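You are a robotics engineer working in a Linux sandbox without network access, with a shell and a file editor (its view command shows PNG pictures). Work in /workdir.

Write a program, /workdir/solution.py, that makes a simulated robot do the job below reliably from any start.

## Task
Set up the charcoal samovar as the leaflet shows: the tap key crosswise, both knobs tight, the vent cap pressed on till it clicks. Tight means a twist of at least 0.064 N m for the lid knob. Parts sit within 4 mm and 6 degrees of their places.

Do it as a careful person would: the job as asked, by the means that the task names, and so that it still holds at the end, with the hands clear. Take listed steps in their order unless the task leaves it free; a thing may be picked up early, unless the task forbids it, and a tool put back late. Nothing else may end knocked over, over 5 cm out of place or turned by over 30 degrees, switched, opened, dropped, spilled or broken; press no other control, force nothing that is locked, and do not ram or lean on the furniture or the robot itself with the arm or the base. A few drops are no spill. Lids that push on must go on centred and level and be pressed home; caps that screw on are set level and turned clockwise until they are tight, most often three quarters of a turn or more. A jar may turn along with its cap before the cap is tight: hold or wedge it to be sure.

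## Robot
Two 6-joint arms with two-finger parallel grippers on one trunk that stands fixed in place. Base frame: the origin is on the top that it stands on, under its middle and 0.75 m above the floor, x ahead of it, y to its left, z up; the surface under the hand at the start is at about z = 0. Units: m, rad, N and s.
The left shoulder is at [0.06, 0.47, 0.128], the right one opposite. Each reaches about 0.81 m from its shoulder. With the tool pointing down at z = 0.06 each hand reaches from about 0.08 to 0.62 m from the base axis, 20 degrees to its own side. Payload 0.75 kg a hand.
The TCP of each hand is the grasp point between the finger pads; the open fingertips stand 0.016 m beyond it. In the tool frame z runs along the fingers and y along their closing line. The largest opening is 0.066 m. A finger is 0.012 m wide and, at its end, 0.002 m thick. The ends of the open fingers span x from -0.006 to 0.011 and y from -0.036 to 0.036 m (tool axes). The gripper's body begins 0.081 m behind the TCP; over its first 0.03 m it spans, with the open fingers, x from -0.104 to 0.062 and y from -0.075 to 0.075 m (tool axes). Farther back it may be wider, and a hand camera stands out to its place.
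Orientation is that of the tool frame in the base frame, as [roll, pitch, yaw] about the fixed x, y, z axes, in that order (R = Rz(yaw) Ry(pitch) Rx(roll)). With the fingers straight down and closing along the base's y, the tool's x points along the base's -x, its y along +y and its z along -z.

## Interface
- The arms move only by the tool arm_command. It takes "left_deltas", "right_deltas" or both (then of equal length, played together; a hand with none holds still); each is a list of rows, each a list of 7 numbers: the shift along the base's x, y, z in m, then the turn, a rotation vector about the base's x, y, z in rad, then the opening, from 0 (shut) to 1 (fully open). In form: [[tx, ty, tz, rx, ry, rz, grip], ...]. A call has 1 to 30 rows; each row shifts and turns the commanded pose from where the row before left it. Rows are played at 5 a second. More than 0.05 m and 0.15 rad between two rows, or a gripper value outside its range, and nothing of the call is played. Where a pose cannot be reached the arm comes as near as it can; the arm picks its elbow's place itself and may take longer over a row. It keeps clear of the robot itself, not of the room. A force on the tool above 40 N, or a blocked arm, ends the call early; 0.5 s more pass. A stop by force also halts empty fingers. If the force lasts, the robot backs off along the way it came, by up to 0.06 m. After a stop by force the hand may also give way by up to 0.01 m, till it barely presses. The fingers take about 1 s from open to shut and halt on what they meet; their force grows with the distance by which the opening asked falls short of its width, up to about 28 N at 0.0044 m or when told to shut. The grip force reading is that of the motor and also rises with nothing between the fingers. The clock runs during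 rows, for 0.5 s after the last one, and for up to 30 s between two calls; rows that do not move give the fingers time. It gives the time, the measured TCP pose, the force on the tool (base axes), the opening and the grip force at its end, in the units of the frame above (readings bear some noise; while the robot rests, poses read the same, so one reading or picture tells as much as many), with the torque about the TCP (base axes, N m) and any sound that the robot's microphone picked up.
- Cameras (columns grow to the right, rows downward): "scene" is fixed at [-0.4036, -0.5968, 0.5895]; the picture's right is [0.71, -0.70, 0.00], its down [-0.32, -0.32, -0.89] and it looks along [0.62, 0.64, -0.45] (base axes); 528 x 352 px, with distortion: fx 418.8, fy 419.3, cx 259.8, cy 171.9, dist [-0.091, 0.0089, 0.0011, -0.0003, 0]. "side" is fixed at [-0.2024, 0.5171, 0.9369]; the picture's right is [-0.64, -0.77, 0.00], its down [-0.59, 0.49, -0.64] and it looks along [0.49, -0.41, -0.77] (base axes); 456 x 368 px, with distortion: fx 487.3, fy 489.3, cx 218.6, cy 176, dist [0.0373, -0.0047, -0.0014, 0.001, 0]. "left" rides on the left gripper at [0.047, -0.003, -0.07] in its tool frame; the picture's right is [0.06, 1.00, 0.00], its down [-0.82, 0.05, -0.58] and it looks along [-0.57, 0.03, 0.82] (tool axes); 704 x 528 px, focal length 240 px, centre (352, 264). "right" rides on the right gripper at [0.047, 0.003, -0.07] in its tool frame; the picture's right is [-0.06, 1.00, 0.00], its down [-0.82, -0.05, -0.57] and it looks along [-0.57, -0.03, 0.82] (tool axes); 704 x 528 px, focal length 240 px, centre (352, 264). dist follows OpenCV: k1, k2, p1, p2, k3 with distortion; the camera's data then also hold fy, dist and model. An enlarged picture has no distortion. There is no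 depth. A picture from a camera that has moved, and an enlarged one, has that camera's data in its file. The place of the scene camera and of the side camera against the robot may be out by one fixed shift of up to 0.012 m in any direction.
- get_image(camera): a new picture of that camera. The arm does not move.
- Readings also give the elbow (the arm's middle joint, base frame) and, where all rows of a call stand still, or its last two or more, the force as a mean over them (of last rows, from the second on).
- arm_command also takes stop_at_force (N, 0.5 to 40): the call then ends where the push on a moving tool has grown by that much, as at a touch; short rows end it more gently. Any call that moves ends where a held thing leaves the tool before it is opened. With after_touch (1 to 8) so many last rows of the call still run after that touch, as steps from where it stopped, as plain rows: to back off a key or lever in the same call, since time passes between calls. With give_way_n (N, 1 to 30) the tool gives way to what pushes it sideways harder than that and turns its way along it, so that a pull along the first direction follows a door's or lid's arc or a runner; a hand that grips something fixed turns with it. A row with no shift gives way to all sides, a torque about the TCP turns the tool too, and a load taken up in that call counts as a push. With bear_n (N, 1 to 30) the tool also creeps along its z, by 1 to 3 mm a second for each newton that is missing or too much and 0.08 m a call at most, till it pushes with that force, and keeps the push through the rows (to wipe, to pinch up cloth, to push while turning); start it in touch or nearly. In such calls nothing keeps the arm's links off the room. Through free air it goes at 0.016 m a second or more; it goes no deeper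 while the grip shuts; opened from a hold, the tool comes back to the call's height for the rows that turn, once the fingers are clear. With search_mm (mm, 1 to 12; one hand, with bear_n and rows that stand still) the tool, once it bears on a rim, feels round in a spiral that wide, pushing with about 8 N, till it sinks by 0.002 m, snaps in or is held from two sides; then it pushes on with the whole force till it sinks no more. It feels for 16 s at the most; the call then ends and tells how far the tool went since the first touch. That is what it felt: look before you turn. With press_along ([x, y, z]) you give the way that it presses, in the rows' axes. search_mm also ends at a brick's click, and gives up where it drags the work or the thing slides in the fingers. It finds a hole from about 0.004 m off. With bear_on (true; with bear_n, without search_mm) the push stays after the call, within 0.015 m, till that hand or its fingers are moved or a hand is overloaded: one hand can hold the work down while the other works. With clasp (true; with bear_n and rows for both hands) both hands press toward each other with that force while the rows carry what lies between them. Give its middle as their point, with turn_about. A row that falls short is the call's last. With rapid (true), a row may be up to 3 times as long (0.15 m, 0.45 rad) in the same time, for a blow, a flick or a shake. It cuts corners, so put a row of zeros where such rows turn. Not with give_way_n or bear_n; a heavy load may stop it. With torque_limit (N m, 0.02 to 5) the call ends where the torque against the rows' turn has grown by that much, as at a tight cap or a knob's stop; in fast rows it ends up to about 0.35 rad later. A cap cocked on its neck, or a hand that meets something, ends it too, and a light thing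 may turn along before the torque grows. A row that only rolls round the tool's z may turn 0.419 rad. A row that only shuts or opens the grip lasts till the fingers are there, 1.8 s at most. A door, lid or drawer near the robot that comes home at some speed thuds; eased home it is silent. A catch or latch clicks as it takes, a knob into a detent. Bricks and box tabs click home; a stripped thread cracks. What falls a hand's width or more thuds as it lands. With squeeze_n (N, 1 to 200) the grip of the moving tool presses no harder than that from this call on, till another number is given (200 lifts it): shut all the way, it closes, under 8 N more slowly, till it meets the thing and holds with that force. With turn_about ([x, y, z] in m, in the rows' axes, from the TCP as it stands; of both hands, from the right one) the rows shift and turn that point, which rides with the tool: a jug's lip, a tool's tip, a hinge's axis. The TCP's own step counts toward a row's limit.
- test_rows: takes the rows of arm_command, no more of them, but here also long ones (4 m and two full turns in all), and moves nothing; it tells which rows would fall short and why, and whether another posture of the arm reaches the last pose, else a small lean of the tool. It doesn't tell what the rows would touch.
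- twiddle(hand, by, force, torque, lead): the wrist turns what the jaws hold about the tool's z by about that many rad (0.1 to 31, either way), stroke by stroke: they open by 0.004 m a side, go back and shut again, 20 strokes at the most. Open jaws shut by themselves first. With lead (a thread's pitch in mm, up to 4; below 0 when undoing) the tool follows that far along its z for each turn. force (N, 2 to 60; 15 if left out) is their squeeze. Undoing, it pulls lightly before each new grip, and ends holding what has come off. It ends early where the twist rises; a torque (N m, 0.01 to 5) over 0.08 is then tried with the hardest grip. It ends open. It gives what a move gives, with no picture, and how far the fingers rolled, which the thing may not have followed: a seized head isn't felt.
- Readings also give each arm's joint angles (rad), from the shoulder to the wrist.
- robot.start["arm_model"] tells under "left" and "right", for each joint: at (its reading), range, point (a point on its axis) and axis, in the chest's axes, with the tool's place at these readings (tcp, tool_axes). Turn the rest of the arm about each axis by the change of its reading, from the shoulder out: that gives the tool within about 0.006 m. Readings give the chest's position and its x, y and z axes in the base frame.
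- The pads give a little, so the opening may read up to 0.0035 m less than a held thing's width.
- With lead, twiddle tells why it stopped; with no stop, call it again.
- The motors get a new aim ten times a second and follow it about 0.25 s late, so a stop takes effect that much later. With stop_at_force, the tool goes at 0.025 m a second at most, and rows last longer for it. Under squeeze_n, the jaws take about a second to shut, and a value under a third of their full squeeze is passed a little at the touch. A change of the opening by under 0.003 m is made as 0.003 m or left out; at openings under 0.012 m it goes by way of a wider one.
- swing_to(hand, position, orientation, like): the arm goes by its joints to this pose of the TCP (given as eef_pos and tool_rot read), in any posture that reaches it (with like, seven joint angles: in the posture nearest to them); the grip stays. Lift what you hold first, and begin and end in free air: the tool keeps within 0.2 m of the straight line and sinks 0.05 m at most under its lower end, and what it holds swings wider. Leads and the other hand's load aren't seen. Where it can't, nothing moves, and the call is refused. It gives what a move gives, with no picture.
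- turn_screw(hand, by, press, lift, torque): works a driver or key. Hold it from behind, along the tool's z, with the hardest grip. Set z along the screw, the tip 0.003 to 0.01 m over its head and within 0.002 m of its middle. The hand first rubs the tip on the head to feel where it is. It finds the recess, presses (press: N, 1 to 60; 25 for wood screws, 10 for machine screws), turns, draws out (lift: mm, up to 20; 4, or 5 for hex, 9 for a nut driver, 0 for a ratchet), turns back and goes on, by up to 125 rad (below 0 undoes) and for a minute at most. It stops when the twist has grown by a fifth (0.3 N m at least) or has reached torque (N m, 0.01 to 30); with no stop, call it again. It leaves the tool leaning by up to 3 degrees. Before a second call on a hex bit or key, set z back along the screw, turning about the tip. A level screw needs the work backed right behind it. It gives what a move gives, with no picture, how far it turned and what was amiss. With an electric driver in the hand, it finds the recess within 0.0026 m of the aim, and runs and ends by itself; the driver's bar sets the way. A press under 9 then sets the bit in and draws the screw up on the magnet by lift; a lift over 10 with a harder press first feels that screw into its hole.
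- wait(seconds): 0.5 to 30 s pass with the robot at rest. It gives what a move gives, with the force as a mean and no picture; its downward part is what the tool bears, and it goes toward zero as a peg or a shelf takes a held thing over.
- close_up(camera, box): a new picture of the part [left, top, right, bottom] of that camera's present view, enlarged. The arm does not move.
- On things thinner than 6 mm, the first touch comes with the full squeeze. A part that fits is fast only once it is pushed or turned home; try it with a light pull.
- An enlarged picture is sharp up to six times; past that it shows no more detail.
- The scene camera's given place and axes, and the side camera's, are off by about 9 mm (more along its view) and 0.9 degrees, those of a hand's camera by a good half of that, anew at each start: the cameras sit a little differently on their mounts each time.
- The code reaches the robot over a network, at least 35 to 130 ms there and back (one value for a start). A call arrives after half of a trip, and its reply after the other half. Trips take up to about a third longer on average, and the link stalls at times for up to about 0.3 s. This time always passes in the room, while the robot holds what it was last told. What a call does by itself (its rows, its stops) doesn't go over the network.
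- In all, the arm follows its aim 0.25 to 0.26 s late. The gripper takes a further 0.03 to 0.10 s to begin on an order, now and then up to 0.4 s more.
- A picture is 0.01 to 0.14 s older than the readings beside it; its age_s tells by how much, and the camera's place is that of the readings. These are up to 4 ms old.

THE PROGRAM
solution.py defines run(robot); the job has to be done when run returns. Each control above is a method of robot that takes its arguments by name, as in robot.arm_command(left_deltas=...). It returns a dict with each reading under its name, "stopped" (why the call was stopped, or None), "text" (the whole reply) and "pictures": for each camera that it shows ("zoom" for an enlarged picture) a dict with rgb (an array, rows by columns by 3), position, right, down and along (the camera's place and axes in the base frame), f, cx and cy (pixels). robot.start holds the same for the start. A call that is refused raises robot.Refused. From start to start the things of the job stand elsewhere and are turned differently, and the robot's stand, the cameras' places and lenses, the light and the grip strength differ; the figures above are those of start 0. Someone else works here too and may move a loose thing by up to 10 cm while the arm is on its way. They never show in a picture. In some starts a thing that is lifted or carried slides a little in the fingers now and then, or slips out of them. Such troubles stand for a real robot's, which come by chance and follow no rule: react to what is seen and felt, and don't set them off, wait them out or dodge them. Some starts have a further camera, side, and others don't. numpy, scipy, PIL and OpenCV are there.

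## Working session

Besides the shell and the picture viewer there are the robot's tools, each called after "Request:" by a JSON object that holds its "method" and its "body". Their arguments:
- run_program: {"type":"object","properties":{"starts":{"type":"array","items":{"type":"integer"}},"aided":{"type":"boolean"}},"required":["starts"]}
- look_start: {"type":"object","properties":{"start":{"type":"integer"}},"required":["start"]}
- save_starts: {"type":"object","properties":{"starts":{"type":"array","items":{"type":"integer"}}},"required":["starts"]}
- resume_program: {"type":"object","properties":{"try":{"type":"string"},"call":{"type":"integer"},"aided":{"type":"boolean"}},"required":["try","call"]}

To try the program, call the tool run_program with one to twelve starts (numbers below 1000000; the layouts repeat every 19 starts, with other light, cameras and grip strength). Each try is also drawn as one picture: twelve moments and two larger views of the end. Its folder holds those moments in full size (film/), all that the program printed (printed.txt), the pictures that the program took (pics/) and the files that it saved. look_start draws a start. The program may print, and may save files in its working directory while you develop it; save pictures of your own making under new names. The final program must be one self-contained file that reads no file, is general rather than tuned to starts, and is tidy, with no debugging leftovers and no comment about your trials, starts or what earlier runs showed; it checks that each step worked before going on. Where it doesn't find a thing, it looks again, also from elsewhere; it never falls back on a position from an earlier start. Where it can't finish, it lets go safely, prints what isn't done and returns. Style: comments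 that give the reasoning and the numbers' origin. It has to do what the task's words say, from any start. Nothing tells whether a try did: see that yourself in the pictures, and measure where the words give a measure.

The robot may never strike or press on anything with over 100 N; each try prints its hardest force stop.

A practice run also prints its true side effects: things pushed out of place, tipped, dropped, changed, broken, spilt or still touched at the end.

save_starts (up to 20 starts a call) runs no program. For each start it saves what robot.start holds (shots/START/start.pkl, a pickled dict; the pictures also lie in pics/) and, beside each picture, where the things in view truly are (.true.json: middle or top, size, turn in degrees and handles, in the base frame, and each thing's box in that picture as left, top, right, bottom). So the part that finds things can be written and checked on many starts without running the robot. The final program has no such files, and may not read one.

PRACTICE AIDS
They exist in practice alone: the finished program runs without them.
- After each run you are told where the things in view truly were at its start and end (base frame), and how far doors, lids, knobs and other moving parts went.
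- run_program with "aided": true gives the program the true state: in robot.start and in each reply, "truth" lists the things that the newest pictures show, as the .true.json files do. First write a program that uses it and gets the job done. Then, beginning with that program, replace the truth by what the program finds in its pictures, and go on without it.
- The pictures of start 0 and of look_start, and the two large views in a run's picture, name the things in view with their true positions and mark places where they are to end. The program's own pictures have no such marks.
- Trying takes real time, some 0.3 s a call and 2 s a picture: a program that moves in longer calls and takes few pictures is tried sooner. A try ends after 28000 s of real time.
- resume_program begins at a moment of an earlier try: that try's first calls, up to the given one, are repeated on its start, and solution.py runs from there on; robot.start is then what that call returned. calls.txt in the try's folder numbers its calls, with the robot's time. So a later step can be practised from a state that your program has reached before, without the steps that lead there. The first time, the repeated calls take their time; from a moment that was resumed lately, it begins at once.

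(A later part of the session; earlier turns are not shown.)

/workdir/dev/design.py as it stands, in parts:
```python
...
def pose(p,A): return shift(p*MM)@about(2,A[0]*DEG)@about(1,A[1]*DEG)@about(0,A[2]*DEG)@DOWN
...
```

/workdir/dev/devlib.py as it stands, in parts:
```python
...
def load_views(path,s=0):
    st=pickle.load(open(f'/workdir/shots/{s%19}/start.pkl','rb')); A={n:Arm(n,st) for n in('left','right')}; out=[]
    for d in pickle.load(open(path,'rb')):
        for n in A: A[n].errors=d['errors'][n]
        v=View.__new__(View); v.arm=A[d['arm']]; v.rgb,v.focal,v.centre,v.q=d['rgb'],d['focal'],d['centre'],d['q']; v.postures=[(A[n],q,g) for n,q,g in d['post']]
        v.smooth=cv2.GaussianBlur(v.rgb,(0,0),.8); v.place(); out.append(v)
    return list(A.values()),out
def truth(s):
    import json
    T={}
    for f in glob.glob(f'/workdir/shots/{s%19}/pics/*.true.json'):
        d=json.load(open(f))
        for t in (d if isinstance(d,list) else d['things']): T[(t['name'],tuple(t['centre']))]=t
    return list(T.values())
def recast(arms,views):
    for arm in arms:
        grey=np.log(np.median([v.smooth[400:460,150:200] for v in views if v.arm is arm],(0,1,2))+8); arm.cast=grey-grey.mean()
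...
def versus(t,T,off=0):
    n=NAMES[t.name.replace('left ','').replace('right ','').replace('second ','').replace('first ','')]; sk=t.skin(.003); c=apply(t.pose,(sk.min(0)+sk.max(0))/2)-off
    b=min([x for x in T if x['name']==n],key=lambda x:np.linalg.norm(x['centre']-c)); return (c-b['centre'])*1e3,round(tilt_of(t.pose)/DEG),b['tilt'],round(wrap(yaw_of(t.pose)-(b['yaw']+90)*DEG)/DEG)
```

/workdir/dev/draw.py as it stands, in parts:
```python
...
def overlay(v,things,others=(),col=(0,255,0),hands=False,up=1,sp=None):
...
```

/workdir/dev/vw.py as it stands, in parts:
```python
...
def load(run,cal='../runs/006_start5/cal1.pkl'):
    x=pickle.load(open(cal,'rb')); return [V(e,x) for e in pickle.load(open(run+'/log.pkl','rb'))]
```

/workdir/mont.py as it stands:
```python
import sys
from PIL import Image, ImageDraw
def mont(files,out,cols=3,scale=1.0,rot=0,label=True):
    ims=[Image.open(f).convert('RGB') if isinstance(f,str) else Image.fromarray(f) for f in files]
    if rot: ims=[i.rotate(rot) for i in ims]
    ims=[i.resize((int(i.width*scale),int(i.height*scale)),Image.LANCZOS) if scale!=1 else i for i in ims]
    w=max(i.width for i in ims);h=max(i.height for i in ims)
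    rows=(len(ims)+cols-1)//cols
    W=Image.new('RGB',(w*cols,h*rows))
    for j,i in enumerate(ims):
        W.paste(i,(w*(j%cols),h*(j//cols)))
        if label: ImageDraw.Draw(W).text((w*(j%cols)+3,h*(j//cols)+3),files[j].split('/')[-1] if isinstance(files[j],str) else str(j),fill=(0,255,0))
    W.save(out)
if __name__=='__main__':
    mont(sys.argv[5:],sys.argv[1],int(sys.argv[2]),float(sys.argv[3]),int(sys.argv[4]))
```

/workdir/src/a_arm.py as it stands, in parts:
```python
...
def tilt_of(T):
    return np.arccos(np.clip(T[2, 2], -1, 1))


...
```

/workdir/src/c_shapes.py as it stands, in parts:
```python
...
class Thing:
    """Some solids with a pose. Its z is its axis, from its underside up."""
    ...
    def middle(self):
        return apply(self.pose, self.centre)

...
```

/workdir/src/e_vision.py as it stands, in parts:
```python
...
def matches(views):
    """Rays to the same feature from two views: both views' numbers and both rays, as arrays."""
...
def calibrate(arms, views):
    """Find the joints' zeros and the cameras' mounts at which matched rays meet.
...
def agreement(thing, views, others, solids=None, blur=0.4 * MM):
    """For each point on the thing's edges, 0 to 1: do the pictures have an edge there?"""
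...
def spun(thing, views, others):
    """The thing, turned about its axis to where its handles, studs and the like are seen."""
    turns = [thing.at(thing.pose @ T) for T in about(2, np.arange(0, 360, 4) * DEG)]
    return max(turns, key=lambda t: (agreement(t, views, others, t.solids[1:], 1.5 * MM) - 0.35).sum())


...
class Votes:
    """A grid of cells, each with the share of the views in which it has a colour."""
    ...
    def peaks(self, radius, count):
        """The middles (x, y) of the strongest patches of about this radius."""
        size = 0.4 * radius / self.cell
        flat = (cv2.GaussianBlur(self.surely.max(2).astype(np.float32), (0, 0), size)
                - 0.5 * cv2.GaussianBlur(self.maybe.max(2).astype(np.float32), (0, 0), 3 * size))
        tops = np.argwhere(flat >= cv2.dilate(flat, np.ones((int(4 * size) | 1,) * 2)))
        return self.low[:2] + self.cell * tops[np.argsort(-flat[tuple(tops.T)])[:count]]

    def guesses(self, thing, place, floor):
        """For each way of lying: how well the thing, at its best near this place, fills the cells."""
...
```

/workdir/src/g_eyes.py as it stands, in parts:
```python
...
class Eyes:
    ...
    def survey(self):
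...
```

Request:
{"method": "run_program", "body": {"starts": [0,3,8,12,1,13]}}

```text
start 0: the program ran to its end; ended at 257 s after 110 calls; force stops 0; side effects: none; picture: runs/013_start0/film.png
truly, at the start (base frame, m): tap key middle [0.225, 0.125, 0.039], turned -117.0 degrees; ring lid middle [0.335, 0.197, 0.023], turned -90.0 degrees; samovar crown middle [0.198, 0.25, 0.028], turned -17.0 degrees; small teapot middle [0.359, -0.255, 0.046], turned 51.0 degrees; small teapot lid middle [0.169, -0.298, 0.024], turned -36.0 degrees; lid knob middle [0.223, -0.223, 0.021], turned -19.0 degrees; lid knob middle [0.145, -0.211, 0.021], turned 110.0 degrees; steam vent cap middle [0.118, 0.107, 0.01], turned -134.0 degrees; charcoal samovar middle [0.269, -0.025, 0.125], turned -90.0 degrees; tea board middle [0.275, -0.025, 0.017], turned -90.0 degrees; charcoal samovar leaflet middle [0.539, 0.28, 0.133], turned -91.0 degrees
truly, at the end (base frame, m): tap key middle [0.225, 0.125, 0.039], turned -117.0 degrees; ring lid middle [0.335, 0.197, 0.023], turned -90.0 degrees; samovar crown middle [0.198, 0.25, 0.028], turned -17.0 degrees; small teapot middle [0.359, -0.255, 0.046], turned 51.0 degrees; small teapot lid middle [0.169, -0.298, 0.024], turned -36.0 degrees; lid knob middle [0.223, -0.223, 0.021], turned -19.0 degrees; lid knob middle [0.145, -0.211, 0.021], turned 110.0 degrees; steam vent cap middle [0.118, 0.107, 0.01], turned -134.0 degrees; charcoal samovar middle [0.269, -0.025, 0.125], turned -90.0 degrees; tea board middle [0.275, -0.025, 0.017], turned -90.0 degrees; charcoal samovar leaflet middle [0.539, 0.28, 0.133], turned -91.0 degrees; scrap tray middle [0.035, 0.645, 0.014], turned -90.0 degrees
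rough 107.7 133.7907795906067
lid [(177, 68, 122), (171, 45, 24), (256, 44, -131)] 151.6 156
crown [(137, 65, -89), (150, 42, 50), (143, 42, 122)] 164.6 167
key [(126, 62, 82), (131, 29, -143), (129, 38, 8)] 180.8 180
cap [(164, 70, 99), (157, 33, 144), (173, 51, -93)] 194.7 189
pot [(175, 67, -109), (170, 46, 26), (183, 48, 137)] 213.3 205
potlid [(132, 73, -152), (134, 45, 88), (156, 41, -16)] 227.8 215
knob1 [(126, 60, -6), (146, 44, 161), (133, 46, -107)] 239.6 227
knob2 [(126, 69, 151), (160, 41, -47), (136, 43, -125)] 256.9 238

start 3: the program ran to its end; ended at 268 s after 111 calls; force stops 0; side effects: none; picture: runs/013_start3/film.png
truly, at the start (base frame, m): tap key middle [0.051, 0.15, 0.01], turned -100.0 degrees; ring lid middle [0.335, 0.197, 0.023], turned -90.0 degrees; samovar crown middle [0.154, 0.294, 0.026], turned -169.0 degrees; small teapot middle [0.369, -0.321, 0.046], turned 123.0 degrees; small teapot lid middle [0.214, -0.282, 0.024], turned -175.0 degrees; lid knob middle [0.134, -0.244, 0.02], turned -40.0 degrees; lid knob middle [0.201, -0.192, 0.021], turned 153.0 degrees; steam vent cap middle [0.225, -0.15, 0.019], turned -90.0 degrees; charcoal samovar middle [0.269, -0.025, 0.125], turned -90.0 degrees; tea board middle [0.275, -0.025, 0.017], turned -90.0 degrees; charcoal samovar leaflet middle [0.54, 0.275, 0.133], turned -90.0 degrees
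truly, at the end (base frame, m): tap key middle [0.051, 0.15, 0.01], turned -100.0 degrees; ring lid middle [0.335, 0.197, 0.023], turned -90.0 degrees; samovar crown middle [0.154, 0.294, 0.026], turned -169.0 degrees; small teapot middle [0.369, -0.321, 0.046], turned 123.0 degrees; small teapot lid middle [0.214, -0.282, 0.024], turned -175.0 degrees; lid knob middle [0.134, -0.244, 0.02], turned -40.0 degrees; lid knob middle [0.192, -0.118, 0.021], turned -162.0 degrees; steam vent cap middle [0.225, -0.15, 0.019], turned -90.0 degrees; charcoal samovar middle [0.269, -0.025, 0.125], turned -90.0 degrees; tea board middle [0.275, -0.025, 0.017], turned -90.0 degrees; charcoal samovar leaflet middle [0.54, 0.275, 0.133], turned -90.0 degrees; scrap tray middle [0.035, 0.645, 0.014], turned -90.0 degrees
rough 108.4 141.5384635925293
lid [(178, 69, 122), (167, 45, -22), (225, 43, -131)] 152.8 165
crown [(138, 66, -8), (150, 41, -137), (134, 42, 60)] 169.3 177
key [(151, 69, 161), (138, 46, -26), (128, 44, 90)] 184.5 187
pot [(170, 72, -12), (196, 46, 179), (182, 45, 92)] 205.9 205
potlid [(141, 71, 46), (139, 41, -106), (171, 45, 173)] 219.6 218
knob1 [(129, 69, -153), (163, 44, 33), (137, 33, 138)] 233.2 228
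knob2 [(132, 68, 7), (132, 46, 167), (137, 46, -92)] 250.4 241
cap [(129, 63, -90), (140, 37, -168), (140, 45, -35)] 267.6 254

start 8: the program ran to its end; ended at 274 s after 112 calls; force stops 0; side effects: none; picture: runs/013_start8/film.png
truly, at the start (base frame, m): tap key middle [0.078, -0.206, 0.01], turned 35.0 degrees; ring lid middle [0.351, 0.254, 0.023], turned 175.0 degrees; samovar crown middle [0.178, 0.279, 0.028], turned -104.0 degrees; small teapot middle [0.395, -0.287, 0.046], turned 129.0 degrees; small teapot lid middle [0.243, -0.299, 0.024], turned -123.0 degrees; lid knob middle [0.129, -0.17, 0.02], turned 72.0 degrees; lid knob middle [0.245, -0.203, 0.021], turned -5.0 degrees; steam vent cap middle [0.13, -0.135, 0.016], turned -60.0 degrees; charcoal samovar middle [0.269, -0.025, 0.125], turned -90.0 degrees; charcoal samovar leaflet middle [0.547, 0.228, 0.133], turned -90.0 degrees
truly, at the end (base frame, m): tap key middle [0.078, -0.206, 0.01], turned 35.0 degrees; ring lid middle [0.351, 0.254, 0.023], turned 175.0 degrees; samovar crown middle [0.178, 0.279, 0.028], turned -104.0 degrees; small teapot middle [0.395, -0.287, 0.046], turned 129.0 degrees; small teapot lid middle [0.243, -0.299, 0.024], turned -123.0 degrees; lid knob middle [0.129, -0.17, 0.02], turned 72.0 degrees; lid knob middle [0.245, -0.203, 0.021], turned -5.0 degrees; steam vent cap middle [0.13, -0.135, 0.016], turned -60.0 degrees; tea board middle [0.275, -0.025, 0.017], turned -90.0 degrees; charcoal samovar middle [0.269, -0.025, 0.125], turned -90.0 degrees; charcoal samovar leaflet middle [0.547, 0.228, 0.133], turned -90.0 degrees
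rough 124.0 153.13519430160522
lid [(173, 73, 94), (174, 40, -33), (175, 40, -124)] 168.3 179
crown [(137, 66, -40), (150, 40, -176), (141, 35, 51)] 183.8 191
pot [(166, 71, -176), (177, 44, -37), (159, 34, 55)] 201.8 207
potlid [(138, 73, 116), (148, 43, -109), (154, 47, -9)] 217.8 220
key [(130, 66, 52), (154, 42, 140), (137, 48, -141)] 232.7 230
knob1 [(151, 67, -157), (135, 46, -37), (188, 47, 78)] 245.4 241
knob2 [(145, 67, 145), (146, 43, -74), (131, 44, -26)] 256.6 249
cap [(148, 70, 47), (136, 44, -65), (131, 47, -150)] 273.6 261

start 12: the program ran to its end; ended at 259 s after 111 calls; force stops 0; side effects: none; picture: runs/013_start12/film.png
truly, at the start (base frame, m): tap key middle [0.247, 0.218, 0.018], turned -25.0 degrees; ring lid middle [0.407, 0.284, 0.023], turned -90.0 degrees; samovar crown middle [0.195, 0.345, 0.025], turned 114.0 degrees; small teapot middle [0.497, -0.188, 0.042], turned 30.0 degrees; small teapot lid middle [0.244, -0.248, 0.024], turned 134.0 degrees; lid knob middle [0.285, -0.178, 0.02], turned 119.0 degrees; lid knob middle [0.102, 0.048, 0.013], turned 159.0 degrees; steam vent cap middle [0.193, 0.169, 0.016], turned 3.0 degrees; charcoal samovar middle [0.319, 0.025, 0.125], turned -90.0 degrees; tea board middle [0.325, 0.025, 0.017], turned -90.0 degrees; charcoal samovar leaflet middle [0.59, 0.325, 0.133], turned -90.0 degrees
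truly, at the end (base frame, m): tap key middle [0.247, 0.218, 0.018], turned -25.0 degrees; ring lid middle [0.407, 0.284, 0.023], turned -90.0 degrees; samovar crown middle [0.195, 0.345, 0.025], turned 114.0 degrees; small teapot middle [0.497, -0.188, 0.042], turned 30.0 degrees; small teapot lid middle [0.244, -0.248, 0.024], turned 134.0 degrees; lid knob middle [0.285, -0.178, 0.02], turned 119.0 degrees; lid knob middle [0.102, 0.048, 0.013], turned 159.0 degrees; steam vent cap middle [0.193, 0.169, 0.016], turned 3.0 degrees; charcoal samovar middle [0.319, 0.025, 0.125], turned -90.0 degrees; tea board middle [0.325, 0.025, 0.017], turned -90.0 degrees; charcoal samovar leaflet middle [0.59, 0.325, 0.133], turned -90.0 degrees; scrap tray middle [0.085, 0.695, 0.014], turned -90.0 degrees
rough 109.0 140.22728657722473
lid [(165, 73, 122), (181, 48, -54), (159, 41, -145)] 150.6 166
crown [(138, 67, -25), (145, 45, -153), (167, 46, 71)] 162.9 175
key [(150, 65, 99), (134, 46, -132), (163, 40, 25)] 176.4 186
knob1 [(139, 68, -11), (152, 42, 110), (156, 52, -115)] 190.6 198
cap [(139, 68, -104), (176, 41, 31), (133, 46, 173)] 206.2 210
pot [(171, 69, -142), (178, 41, -35), (172, 40, 98)] 231.6 229
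potlid [(140, 72, 79), (132, 46, -147), (137, 44, -26)] 247.6 241
knob2 [(132, 68, -25), (132, 47, 154), (132, 41, -125)] 259.2 251

start 1: the program ran to its end; ended at 268 s after 112 calls; force stops 0; side effects: none; picture: runs/013_start1/film.png
truly, at the start (base frame, m): tap key middle [0.13, 0.15, 0.041], turned -90.0 degrees; ring lid middle [0.262, 0.326, 0.023], turned -50.0 degrees; samovar crown middle [0.062, 0.267, 0.025], turned 47.0 degrees; small teapot middle [0.344, -0.222, 0.046], turned -64.0 degrees; small teapot lid middle [0.169, -0.279, 0.024], turned 37.0 degrees; lid knob middle [0.196, 0.171, 0.021], turned -1.0 degrees; lid knob middle [0.115, -0.13, 0.024], turned -90.0 degrees; steam vent cap middle [0.153, -0.124, 0.017], turned 50.0 degrees; charcoal samovar middle [0.219, 0.025, 0.125], turned -90.0 degrees; tea board middle [0.225, 0.025, 0.017], turned -90.0 degrees; charcoal samovar leaflet middle [0.489, 0.311, 0.133], turned -90.0 degrees
truly, at the end (base frame, m): tap key middle [0.13, 0.15, 0.041], turned -90.0 degrees; ring lid middle [0.262, 0.326, 0.023], turned -50.0 degrees; samovar crown middle [0.062, 0.267, 0.025], turned 47.0 degrees; small teapot middle [0.344, -0.222, 0.046], turned -64.0 degrees; small teapot lid middle [0.169, -0.279, 0.024], turned 37.0 degrees; lid knob middle [0.196, 0.171, 0.021], turned -1.0 degrees; lid knob middle [0.115, -0.13, 0.024], turned -90.0 degrees; steam vent cap middle [0.153, -0.124, 0.017], turned 50.0 degrees; tea board middle [0.225, 0.025, 0.017], turned -90.0 degrees; charcoal samovar middle [0.219, 0.025, 0.125], turned -90.0 degrees; charcoal samovar leaflet middle [0.489, 0.311, 0.133], turned -90.0 degrees
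rough 106.9 136.37824845314026
lid [(168, 73, 119), (169, 42, -81), (212, 39, 23)] 147.5 160
crown [(131, 69, -147), (159, 41, -26), (150, 46, 49)] 164.5 173
key [(124, 66, 151), (144, 36, 59), (139, 32, -150)] 180.4 185
knob2 [(143, 69, 87), (197, 44, -175), (133, 46, 14)] 202.2 201
pot [(165, 71, 83), (175, 44, -22), (174, 44, -130)] 221.3 218
potlid [(141, 70, -48), (141, 46, 91), (180, 44, -177)] 238.6 230
knob1 [(135, 69, -168), (132, 40, -7), (158, 31, -73)] 251.5 241
cap [(134, 72, -79), (159, 36, -153), (139, 45, -35)] 267.6 252

start 13: the program ran to its end; ended at 253 s after 110 calls; force stops 0; side effects: none; picture: runs/013_start13/film.png
truly, at the start (base frame, m): tap key middle [0.241, 0.199, 0.039], turned 43.0 degrees; ring lid middle [0.347, 0.34, 0.022], turned -113.0 degrees; samovar crown middle [0.178, 0.267, 0.028], turned 81.0 degrees; small teapot middle [0.401, -0.248, 0.046], turned -10.0 degrees; small teapot lid middle [0.235, -0.273, 0.024], turned 127.0 degrees; lid knob middle [0.177, 0.148, 0.021], turned 95.0 degrees; lid knob middle [0.295, -0.155, 0.021], turned 30.0 degrees; steam vent cap middle [0.249, -0.151, 0.017], turned 4.0 degrees; charcoal samovar middle [0.319, 0.025, 0.125], turned -90.0 degrees; tea board middle [0.325, 0.025, 0.017], turned -90.0 degrees; charcoal samovar leaflet middle [0.59, 0.325, 0.133], turned -90.0 degrees
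truly, at the end (base frame, m): tap key middle [0.241, 0.199, 0.039], turned 43.0 degrees; ring lid middle [0.347, 0.34, 0.022], turned -113.0 degrees; samovar crown middle [0.178, 0.267, 0.028], turned 81.0 degrees; small teapot middle [0.401, -0.248, 0.046], turned -10.0 degrees; small teapot lid middle [0.235, -0.273, 0.024], turned 127.0 degrees; lid knob middle [0.177, 0.148, 0.021], turned 95.0 degrees; lid knob middle [0.295, -0.155, 0.021], turned 30.0 degrees; steam vent cap middle [0.249, -0.151, 0.017], turned 4.0 degrees; tea board middle [0.325, 0.025, 0.017], turned -90.0 degrees; charcoal samovar middle [0.319, 0.025, 0.125], turned -90.0 degrees; charcoal samovar leaflet middle [0.59, 0.325, 0.133], turned -90.0 degrees; scrap tray middle [0.085, 0.695, 0.014], turned -90.0 degrees
rough 107.4 141.33511543273926
lid [(167, 73, 117), (169, 42, -80), (188, 42, 9)] 150.4 165
crown [(141, 61, -36), (132, 42, -178), (148, 45, 83)] 165.2 177
key [(120, 68, 154), (126, 40, -101), (164, 33, 29)] 178.5 186
knob1 [(139, 70, -52), (127, 43, 101), (143, 47, -160)] 193.2 199
pot [(173, 69, -77), (170, 48, 127), (176, 39, 62)] 210.9 213
potlid [(135, 64, -40), (137, 47, 87), (155, 43, -175)] 224.8 226
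knob2 [(129, 66, -105), (138, 44, 153), (164, 48, 14)] 240.2 238
cap [(120, 70, -23), (140, 40, -170), (135, 34, 127)] 252.8 247
```

```bash
cd /workdir && cat >> dev/devlib.py <<'E'
PARTS=dict(lid=LID,crown=CROWN,pot=POT,potlid=POT_LID,key=KEY,knob1=KNOB,knob2=KNOB,cap=CAP,samovar=SAMOVAR,board=BOARD)
E
cat > /tmp/a.py <<'E'
import sys; sys.path.insert(0,'/workdir/dev')
from draw import *
np.set_printoptions(precision=1)
def recognise(thing,views,others,place,floor,log):
    cell=max(thing.radius/16,1.2*MM); half=1.3*thing.radius+.012
    votes=Votes(views,thing.colour,others,(*(place-half),floor),(*(place+half),floor+2*thing.radius+.02),cell)
    G=votes.guesses(thing,votes.peaks(thing.radius,1)[0],floor)
    chosen=[]
    for tilt in thing.tilts:
        chosen+=[g for g in G if abs(tilt_of(g[1].pose)-tilt)<.01][:1 if abs(np.sin(tilt))<.1 else 4]
    out=[]
    for sc,g in chosen:
        f=fit(g,views,others,np.array([4,3,2,1.2])*max(cell/MM,1.3)*.8)
        if not f.round and tilt_of(f.pose)<.5: f=spun(f,views,others)
        f=fit(f,views,others,(2,1)); out.append((agreement(f,views,others).mean(),sc,f))
    out.sort(key=lambda o:-o[0]); log+=[(round(a*100),round(sc*100),round(tilt_of(f.pose)/DEG)) for a,sc,f in out[:5]]
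    return out[0][2]
ims=[]
for s in map(int,sys.argv[1:]):
    d=f'runs/013_start{s}/'; arms,V=load_views(d+'survey.pkl',s); recast(arms,V); cast={a.name:a.cast for a in arms}; T=truth(s); t0=time.time()
    R={n:PARTS[n].at(p) for n,p in pickle.load(open(d+'rough.pkl','rb')).items() if n in PARTS}; off=versus(R['samovar'],T)[0]*MM; floor=R['board'].pose[2,3]-.008
    for n in 'lid crown pot potlid key knob1 knob2 cap'.split():
        A,vs=load_views(d+n+'.pkl',s)
        for a in A: a.cast=cast[a.name]
        others=[t for k,t in R.items() if k not in(n,'board')]; log=[]
        f=recognise(R[n],vs,others+[Thing('stand',BOARD.solids[1:]).at(R['board'].pose)],R[n].middle[:2],floor,log); R[n]=f
        print(s,'%-7s'%n,*versus(f,T,off),log,round(time.time()-t0))
        ims.append(cv2.resize(overlay(vs[1],[f],others),(240,180),interpolation=cv2.INTER_AREA))
mont(ims,f'v/a{sys.argv[1]}.png',8,1,label=False)
E
export OMP_NUM_THREADS=1; (python3 /tmp/a.py 0 3 8 > /tmp/o1 2>&1 & python3 /tmp/a.py 12 1 13 > /tmp/o2 2>&1; wait); cat /tmp/o1 /tmp/o2; python3 mont.py v/a.png 1 1 0 v/a0.png v/a12.png
```

```text
0 lid     [ 1.  -0.9  2.8] 0 0 -1 [(62, 14, 0)] 2
0 crown   [ 1.4 -0.6 -0.2] 0 0 -73 [(72, 16, 0), (45, 12, 179), (36, 8, 79), (33, 7, 83), (32, 6, 75)] 3
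0 pot     [-2.4 -1.5  0.5] 0 0 0 [(56, 32, 0)] 4
0 potlid  [-4.5 -8.  -7.8] 10 0 -54 [(22, 17, 10), (20, 15, 138), (19, 16, 148), (18, 16, 144), (17, 17, 138)] 5
0 key     [ 59.2  13.7 -11.2] 5 0 -132 [(38, -57, 5), (32, -12, 100), (30, -6, 94), (30, -8, 101), (26, -9, 105)] 6
0 knob1   [-2.8 -0.8 -2.9] 81 93 93 [(35, 11, 81), (34, 12, 88), (34, 12, 93), (33, 11, 102), (33, 11, 176)] 7
0 knob2   [-1.1 -0.4  0.8] 92 93 -91 [(76, 8, 92), (36, 8, 89), (31, 7, 167), (30, 8, 87), (28, 9, 5)] 8
0 cap     [-0.1 -0.   0.9] 82 81 16 [(86, 24, 82), (86, 23, 82), (60, 23, 100), (48, 26, 70), (45, 20, 13)] 9
3 lid     [-2.4  0.8  2. ] 1 0 0 [(56, 36, 1)] 2
3 crown   [-3.  -0.5  0.1] 15 15 79 [(71, 16, 15), (33, 8, 172), (32, 14, 75), (32, 14, 75), (31, 14, 77)] 3
3 pot     [ 2.8 -0.7  0.2] 0 0 0 [(55, 23, 0)] 4
3 potlid  [ 1.6 -0.7  0.6] 0 0 85 [(85, 11, 0), (20, 13, 137), (20, 14, 138), (14, 14, 128), (14, 14, 129)] 6
3 key     [-2.9 -1.   0.4] 104 103 173 [(76, 34, 104), (23, 31, 101), (22, 11, 3), (19, 31, 96), (17, 32, 87)] 7
3 knob1   [ 1.  -1.3  0.9] 93 93 -17 [(76, 20, 93), (41, 18, 69), (39, 20, 82), (31, 18, 90), (24, 13, 173)] 8
3 knob2   [-7.6 19.6 -2.2] 150 93 -59 [(5, -3, 150), (5, -4, 101), (4, -3, 79), (4, -4, 27), (4, -4, 96)] 9
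3 cap     [ 0.4 -0.5  0.5] 0 0 0 [(87, 46, 0), (37, 35, 98), (35, 36, 97), (35, 35, 92), (34, 36, 107)] 10
8 lid     [ 3.3  2.  -4.5] 3 0 1 [(40, 31, 3)] 1
8 crown   [-0.4  4.2 -7.1] 3 0 14 [(56, 16, 3), (33, 6, 167), (31, 9, 84), (29, 8, 79), (27, 9, 84)] 3
8 pot     [-4.7 -1.7 -0.7] 1 0 -1 [(52, 28, 1)] 4
8 potlid  [-6.1  1.1  0.5] 1 0 33 [(68, 14, 1), (21, 12, 131), (19, 13, 144), (15, 11, 135), (12, 11, 141)] 5
8 key     [-4.6  4.5  1.5] 103 103 -10 [(79, 28, 103), (79, 26, 103), (27, 23, 96), (25, 22, 99), (23, 11, 10)] 7
8 knob1   [-4.3  2.7  2. ] 92 93 -164 [(64, 17, 92), (37, 17, 75), (35, 16, 97), (34, 16, 88), (31, 12, 3)] 8
8 knob2   [-3.8  1.6 -0.7] 92 93 -8 [(69, 12, 92), (63, 13, 89), (34, 13, 74), (32, 13, 171), (32, 13, 100)] 9
8 cap     [-3.7  3.   1.6] 89 88 176 [(80, 30, 89), (80, 34, 89), (57, 29, 94), (50, 34, 4), (43, 27, 87)] 10
12 lid     [ 0.6 -0.5  3.7] 0 0 0 [(65, 37, 0)] 2
12 crown   [1.1 0.5 0.5] 12 13 156 [(70, 18, 12), (42, 10, 172), (34, 15, 78), (33, 14, 74), (33, 14, 80)] 3
12 pot     [-3.9 -2.3  2.6] 12 12 -1 [(60, 28, 12)] 5
12 potlid  [-2.3 -0.   2.1] 0 0 136 [(86, 14, 0), (21, 15, 161), (18, 15, 138), (15, 15, 133), (14, 15, 126)] 6
12 key     [1.  0.3 0.7] 104 103 -9 [(77, 36, 104), (77, 34, 104), (39, 26, 111), (29, 32, 8), (26, 26, 106)] 7
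12 knob1   [ 0.2 -0.1  0.6] 92 93 -4 [(76, 20, 92), (31, 25, 175), (29, 20, 99), (27, 21, 92), (27, 20, 96)] 8
12 knob2   [-2.1 -0.6  2.4] 92 93 -18 [(73, 9, 92), (37, 10, 84), (33, 9, 72), (28, 8, 172), (26, 9, 85)] 9
12 cap     [ 0.6 -0.1  1.1] 89 88 4 [(78, 37, 89), (78, 33, 89), (50, 33, 94), (42, 32, 9), (37, 32, 79)] 10
1 lid     [-3.8  0.3  2.9] 0 0 0 [(65, 32, 0)] 2
1 crown   [-3.  -1.6  0.7] 13 13 -137 [(74, 17, 13), (40, 10, 175), (31, 13, 81), (30, 11, 82), (30, 10, 80)] 3
1 pot     [2.1 2.6 0.5] 1 0 0 [(53, 26, 1)] 5
1 potlid  [ 3.  -1.1  0.8] 0 0 -127 [(79, 12, 0), (18, 15, 142), (18, 14, 135), (17, 14, 151), (16, 14, 136)] 6
1 key     [ 71.6  57.5 -23.3] 115 0 6 [(38, -4, 115), (26, -5, 112), (25, -6, 94), (20, -18, 9), (20, -4, 94)] 7
1 knob1   [ 2.1 -1.7  0.2] 162 0 33 [(31, 5, 162), (30, 6, 5), (23, 1, 71), (22, 1, 92), (22, 0, 86)] 8
1 knob2   [-2.2 -0.2  0.5] 92 93 -89 [(75, 7, 92), (58, 7, 93), (50, 7, 94), (33, 6, 170), (30, 8, 82)] 9
1 cap     [ 1.7 -1.2  0.2] 91 90 -53 [(76, 29, 91), (46, 31, 80), (44, 26, 7), (42, 28, 84), (39, 28, 99)] 10
13 lid     [-4.7  0.8  3.9] 7 7 1 [(58, 24, 7)] 2
13 crown   [-4.  -1.2  0.7] 1 0 -171 [(65, 19, 1), (44, 7, 179), (31, 15, 78), (31, 14, 95), (31, 15, 92)] 3
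13 pot     [ 0.8 -0.4  1.8] 0 0 1 [(57, 26, 0)] 5
13 potlid  [ 2.6 -3.2  1.8] 0 0 143 [(81, 14, 0), (21, 15, 133), (17, 14, 146), (16, 14, 131), (16, 14, 130)] 6
13 key     [-2.7 -0.5  1.5] 0 0 -179 [(76, 46, 0), (18, 24, 95), (17, 25, 108), (17, 28, 101), (14, 25, 111)] 7
13 knob1   [-2.  -1.7  0.7] 92 93 -90 [(67, 17, 92), (67, 17, 92), (35, 18, 178), (34, 16, 96), (30, 16, 73)] 8
13 knob2   [ 1.1 -2.9  1.2] 92 93 -89 [(75, 8, 92), (51, 7, 96), (35, 9, 60), (34, 7, 167), (28, 8, 89)] 9
13 cap     [ 1.1 -3.2  1. ] 91 90 -98 [(83, 33, 91), (42, 33, 6), (42, 33, 91), (41, 33, 86), (40, 33, 83)] 10
```

View /workdir/v/a.png

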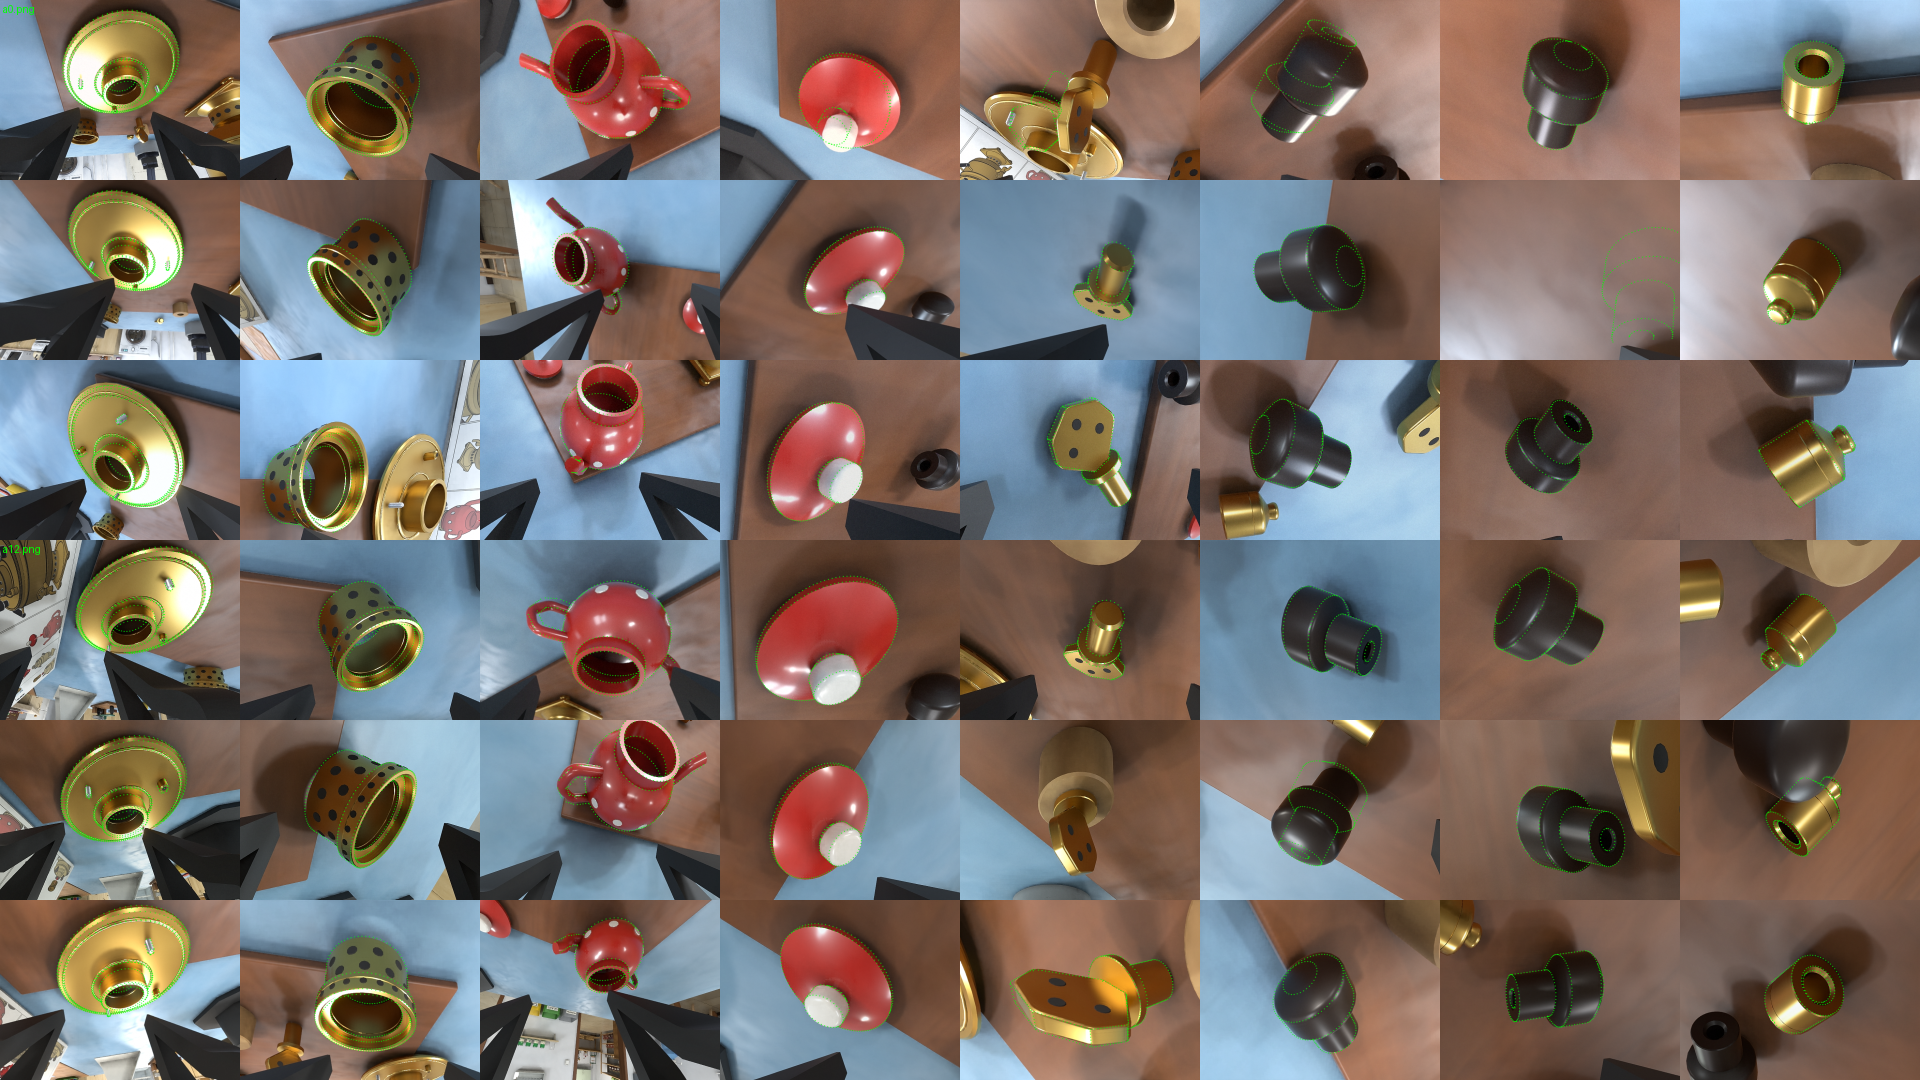

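```bash
cd /workdir && cat > /tmp/c.py <<'E'
import sys; sys.path.insert(0,'/workdir/dev')
from draw import *
np.set_printoptions(precision=1)
for r in ('012_start8','013_start8','013_start0','013_start3','013_start13','013_start1'):
    arms,V=load_views(f'runs/{r}/survey.pkl',int(r[9:])); print(r,len(np.load(f'runs/{r}/P.npy')))
    for a in arms: print('  ',a.errors[:6]/DEG,a.errors[6:9]*1e3,a.errors[9:12]/DEG,a.errors[12:15]*1e3,a.errors[15:]/DEG)
    if r.endswith('8'):
        m,P=calibrate(arms,V); print(' again',m,len(P))
        for a in arms: print('  ',a.errors[:6]/DEG,a.errors[6:9]*1e3,a.errors[9:12]/DEG,a.errors[12:15]*1e3,a.errors[15:]/DEG)
    if r=='013_start8': mont([v.rgb for v in V],'v/a.png',7,.36)
E
python3 /tmp/c.py
```

```text
012_start8 1040
   [ 0.   0.5  0.3 -1.3 -2.3 -2.4] [0.6 5.5 1.2] [ 0.   0.5 -0.1] [0.  2.4 0.1] [-0.1 -0.1]
   [ 0.4  0.6  0.1 -3.7 -0.8 -0.9] [-7.2 -0.2  1.7] [ 0.3  0.1 -0. ] [-0.  -2.4 -0.1] [0.  0.1]
 again 38.69812049499254 1042
   [ 0.   0.5  0.3 -1.3 -2.3 -2.4] [0.7 5.7 1.3] [ 0.1  0.5 -0.1] [0.  2.4 0.1] [-0.1 -0. ]
   [ 0.4  0.6  0.1 -3.7 -0.8 -0.9] [-7.4 -0.2  1.7] [ 0.3  0.1 -0. ] [-0.  -2.4 -0.1] [0. 0.]
013_start8 1116
   [-0.1  0.6  0.2 -1.3 -2.2 -2.4] [0.4 5.8 2.3] [ 0.1  0.5 -0.1] [0.  2.8 0.3] [-0.2 -0.1]
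   [ 0.4  0.5  0.2 -3.7 -0.7 -0.9] [-7.3 -0.1  0.4] [ 0.3  0.2 -0. ] [-0.  -2.8 -0.3] [-0.   0.1]
 again 37.697871126751494 1121
   [-0.   0.6  0.2 -1.3 -2.2 -2.4] [0.3 6.  2.3] [ 0.1  0.5 -0.1] [0.  2.7 0.3] [-0.2 -0. ]
   [ 0.4  0.5  0.2 -3.7 -0.8 -0.9] [-7.5 -0.1  0.6] [ 0.3  0.2 -0. ] [-0.  -2.7 -0.3] [-0.  0.]
013_start0 2018
   [-0.7  0.1 -0.1  1.4  0.   1.7] [ 8.3  1.1 -8.9] [-0.1 -0.6  0. ] [-0.  -0.5  0.1] [0. 0.]
   [-0.2 -0.1  0.1 -0.1  1.2  2.7] [ 2.1 -3.9 -0.8] [ 0.5 -0.3  0. ] [ 0.   0.5 -0.1] [-0.1 -0. ]
013_start3 2699
   [-0.1 -0.1 -0.   1.7  1.5 -1.8] [-2.  -3.3  0.7] [ 0.2  0.5 -0. ] [ 0.  -0.6 -0.1] [0.1 0.1]
   [ 0.8  0.3 -0.2 -1.1 -0.3  1. ] [-4.7  4.8  6.7] [-0.1  0.1 -0. ] [-0.   0.6  0.1] [-0.1 -0.1]
013_start13 1809
   [-0.3  0.2 -0.2  3.6  1.6  1.7] [ 1.9  1.  -3.3] [0.3 0.3 0. ] [ 0.  -1.2  0.1] [ 0.1 -0. ]
   [ 1.4  0.1 -0.4 -2.1 -1.4  2.1] [-3.7  2.5  9.1] [ 0.  -0.2  0. ] [-0.   1.2 -0.1] [-0.2  0. ]
013_start1 1383
   [ 0.2  0.1 -0.2  1.3  2.3  1.9] [-1.9  0.8 -7.5] [-0.   0.4  0. ] [ 0.  -0.2 -0.2] [ 0.1 -0. ]
   [ 0.2  0.1 -0.2  1.4 -0.6 -3.5] [-1.2 -2.5 -4. ] [-0.2  0.  -0. ] [-0.   0.2  0.2] [0. 0.]
```

View /workdir/v/a.png

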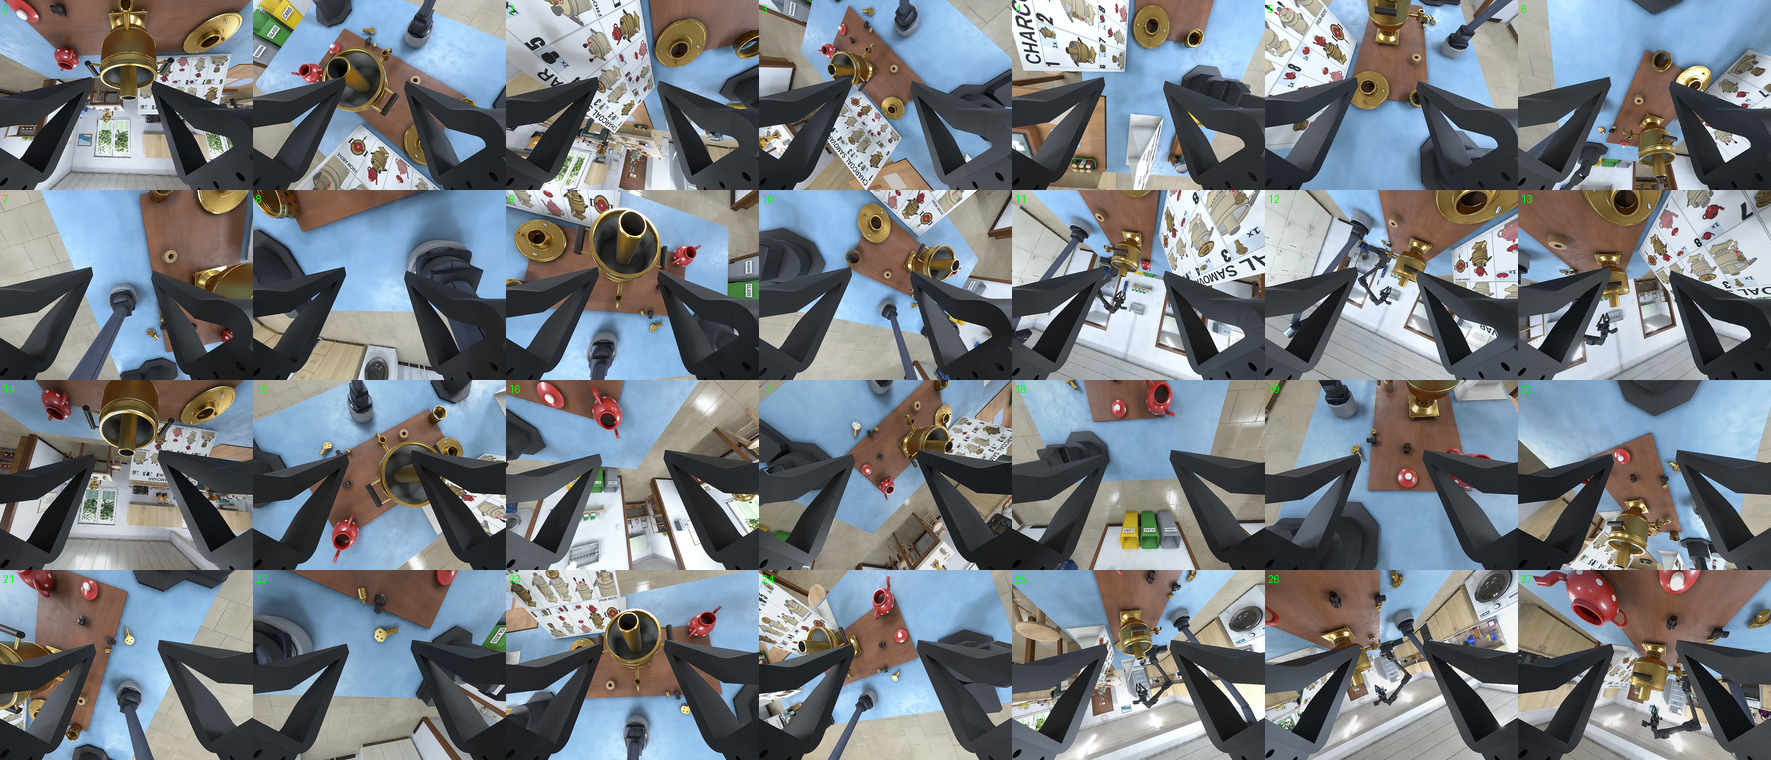

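```bash
cd /workdir && cat > /tmp/c.py <<'E'
import sys; sys.path.insert(0,'/workdir/dev')
from draw import *
np.set_printoptions(precision=1)
def missf(V,poses,i,j,a,b):
    R, eye = poses[:, :3, :3], poses[:, :3, 3]
    u, v = np.einsum("nij,nj->ni", R[i], a), np.einsum("nij,nj->ni", R[j], b)
    across = np.cross(eye[i] - eye[j], v), np.cross(eye[i] - eye[j], u)
    slope = [np.einsum("nij,ni->nj", R[k][:, :, :2], c) for k, c in zip((i, j), across)]
    return 240 * (u * across[0]).sum(1) / np.linalg.norm(np.hstack(slope), axis=1)
for r in ('013_start8','013_start0','013_start13'):
    arms,V=load_views(f'runs/{r}/survey.pkl',int(r[9:])); i,j,a,b=matches(V)
    m=missf(V,np.array([v.pose for v in V]),i,j,a,b); print(r,V[0].focal,V[20].focal,V[0].centre,[x.shoulder*1e3 for x in arms])
    for nm,k in(('LL',j<14),('RR',i>=14),('LR',(i<14)&(j>=14))): print('  ',nm,np.histogram(abs(m[k]),[0,.25,.5,1,2,4,8,16])[0])
    print('   per view', np.array([np.median(abs(m[((i==k)|(j==k))&(abs(m)<4)])) for k in range(28)]))
    print('   n', np.array([(((i==k)|(j==k))&(abs(m)<4)).sum() for k in range(28)]))
E
python3 /tmp/c.py
```

```text
013_start8 239.8 239.8 [351.5 263.5] [array([ 60. , 470.1, 127.9]), array([  60. , -469.9,  127.9])]
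   LL [274 160 308 218 120 102 107]
   RR [186 124  86  72  55  40  49]
   LR [230 190 235 214 131 105 170]
   per view [0.7 0.8 0.5 0.5 0.3 0.7 1.1 0.9 1.4 0.8 0.5 1.1 0.7 0.8 0.5 0.7 1.1 0.5 0.9 0.9 0.3 0.7 0.7 0.4 0.5 0.4 0.4 0.3]
   n [224 316 273 421  73 247 144  29  17 239 346 134 345 352 238 134  63 240  36  63 118  61  51 523 221  74 130  94]
013_start0 239.8 239.8 [351.5 263.5] [array([ 60. , 469.9, 128. ]), array([  60. , -470.1,  128. ])]
   LL [759 299 195 103  63  73 102]
   RR [294 150 130  93  48  70  80]
   LR [419 197 122  60  64  81 151]
   per view [0.2 0.2 0.2 0.2 0.2 0.3 0.2 0.2 0.6 0.2 0.2 0.3 0.2 0.3 0.2 0.4 0.7 0.2 0.6 0.6 0.4 0.8 1.4 0.2 0.4 0.3 0.3 0.4]
   n [441 376 326 315 131 206 152  77  34 435 476 215 165 351 239 161  54 353  46  90 112  74  20 555 202 123 161 102]
013_start13 239.8 239.8 [351.5 263.5] [array([ 60.1, 469.9, 127.9]), array([  60.1, -470.1,  127.9])]
   LL [747 346 214  92  72  79 125]
   RR [187 122  86  46  44  38  48]
   LR [398 188 146  73  93 127 209]
   per view [0.2 0.2 0.2 0.2 0.3 0.4 0.3 0.3 0.6 0.2 0.2 0.4 0.4 0.3 0.2 0.5 0.7 0.3 0.5 0.5 0.3 0.7 2.3 0.3 0.3 0.3 0.3 0.4]
   n [404 299 352 397 136 123 256 131  35 538 415 238 139 377 211 122  68 271  34  62  59  49  15 473 154 112 138 100]
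```

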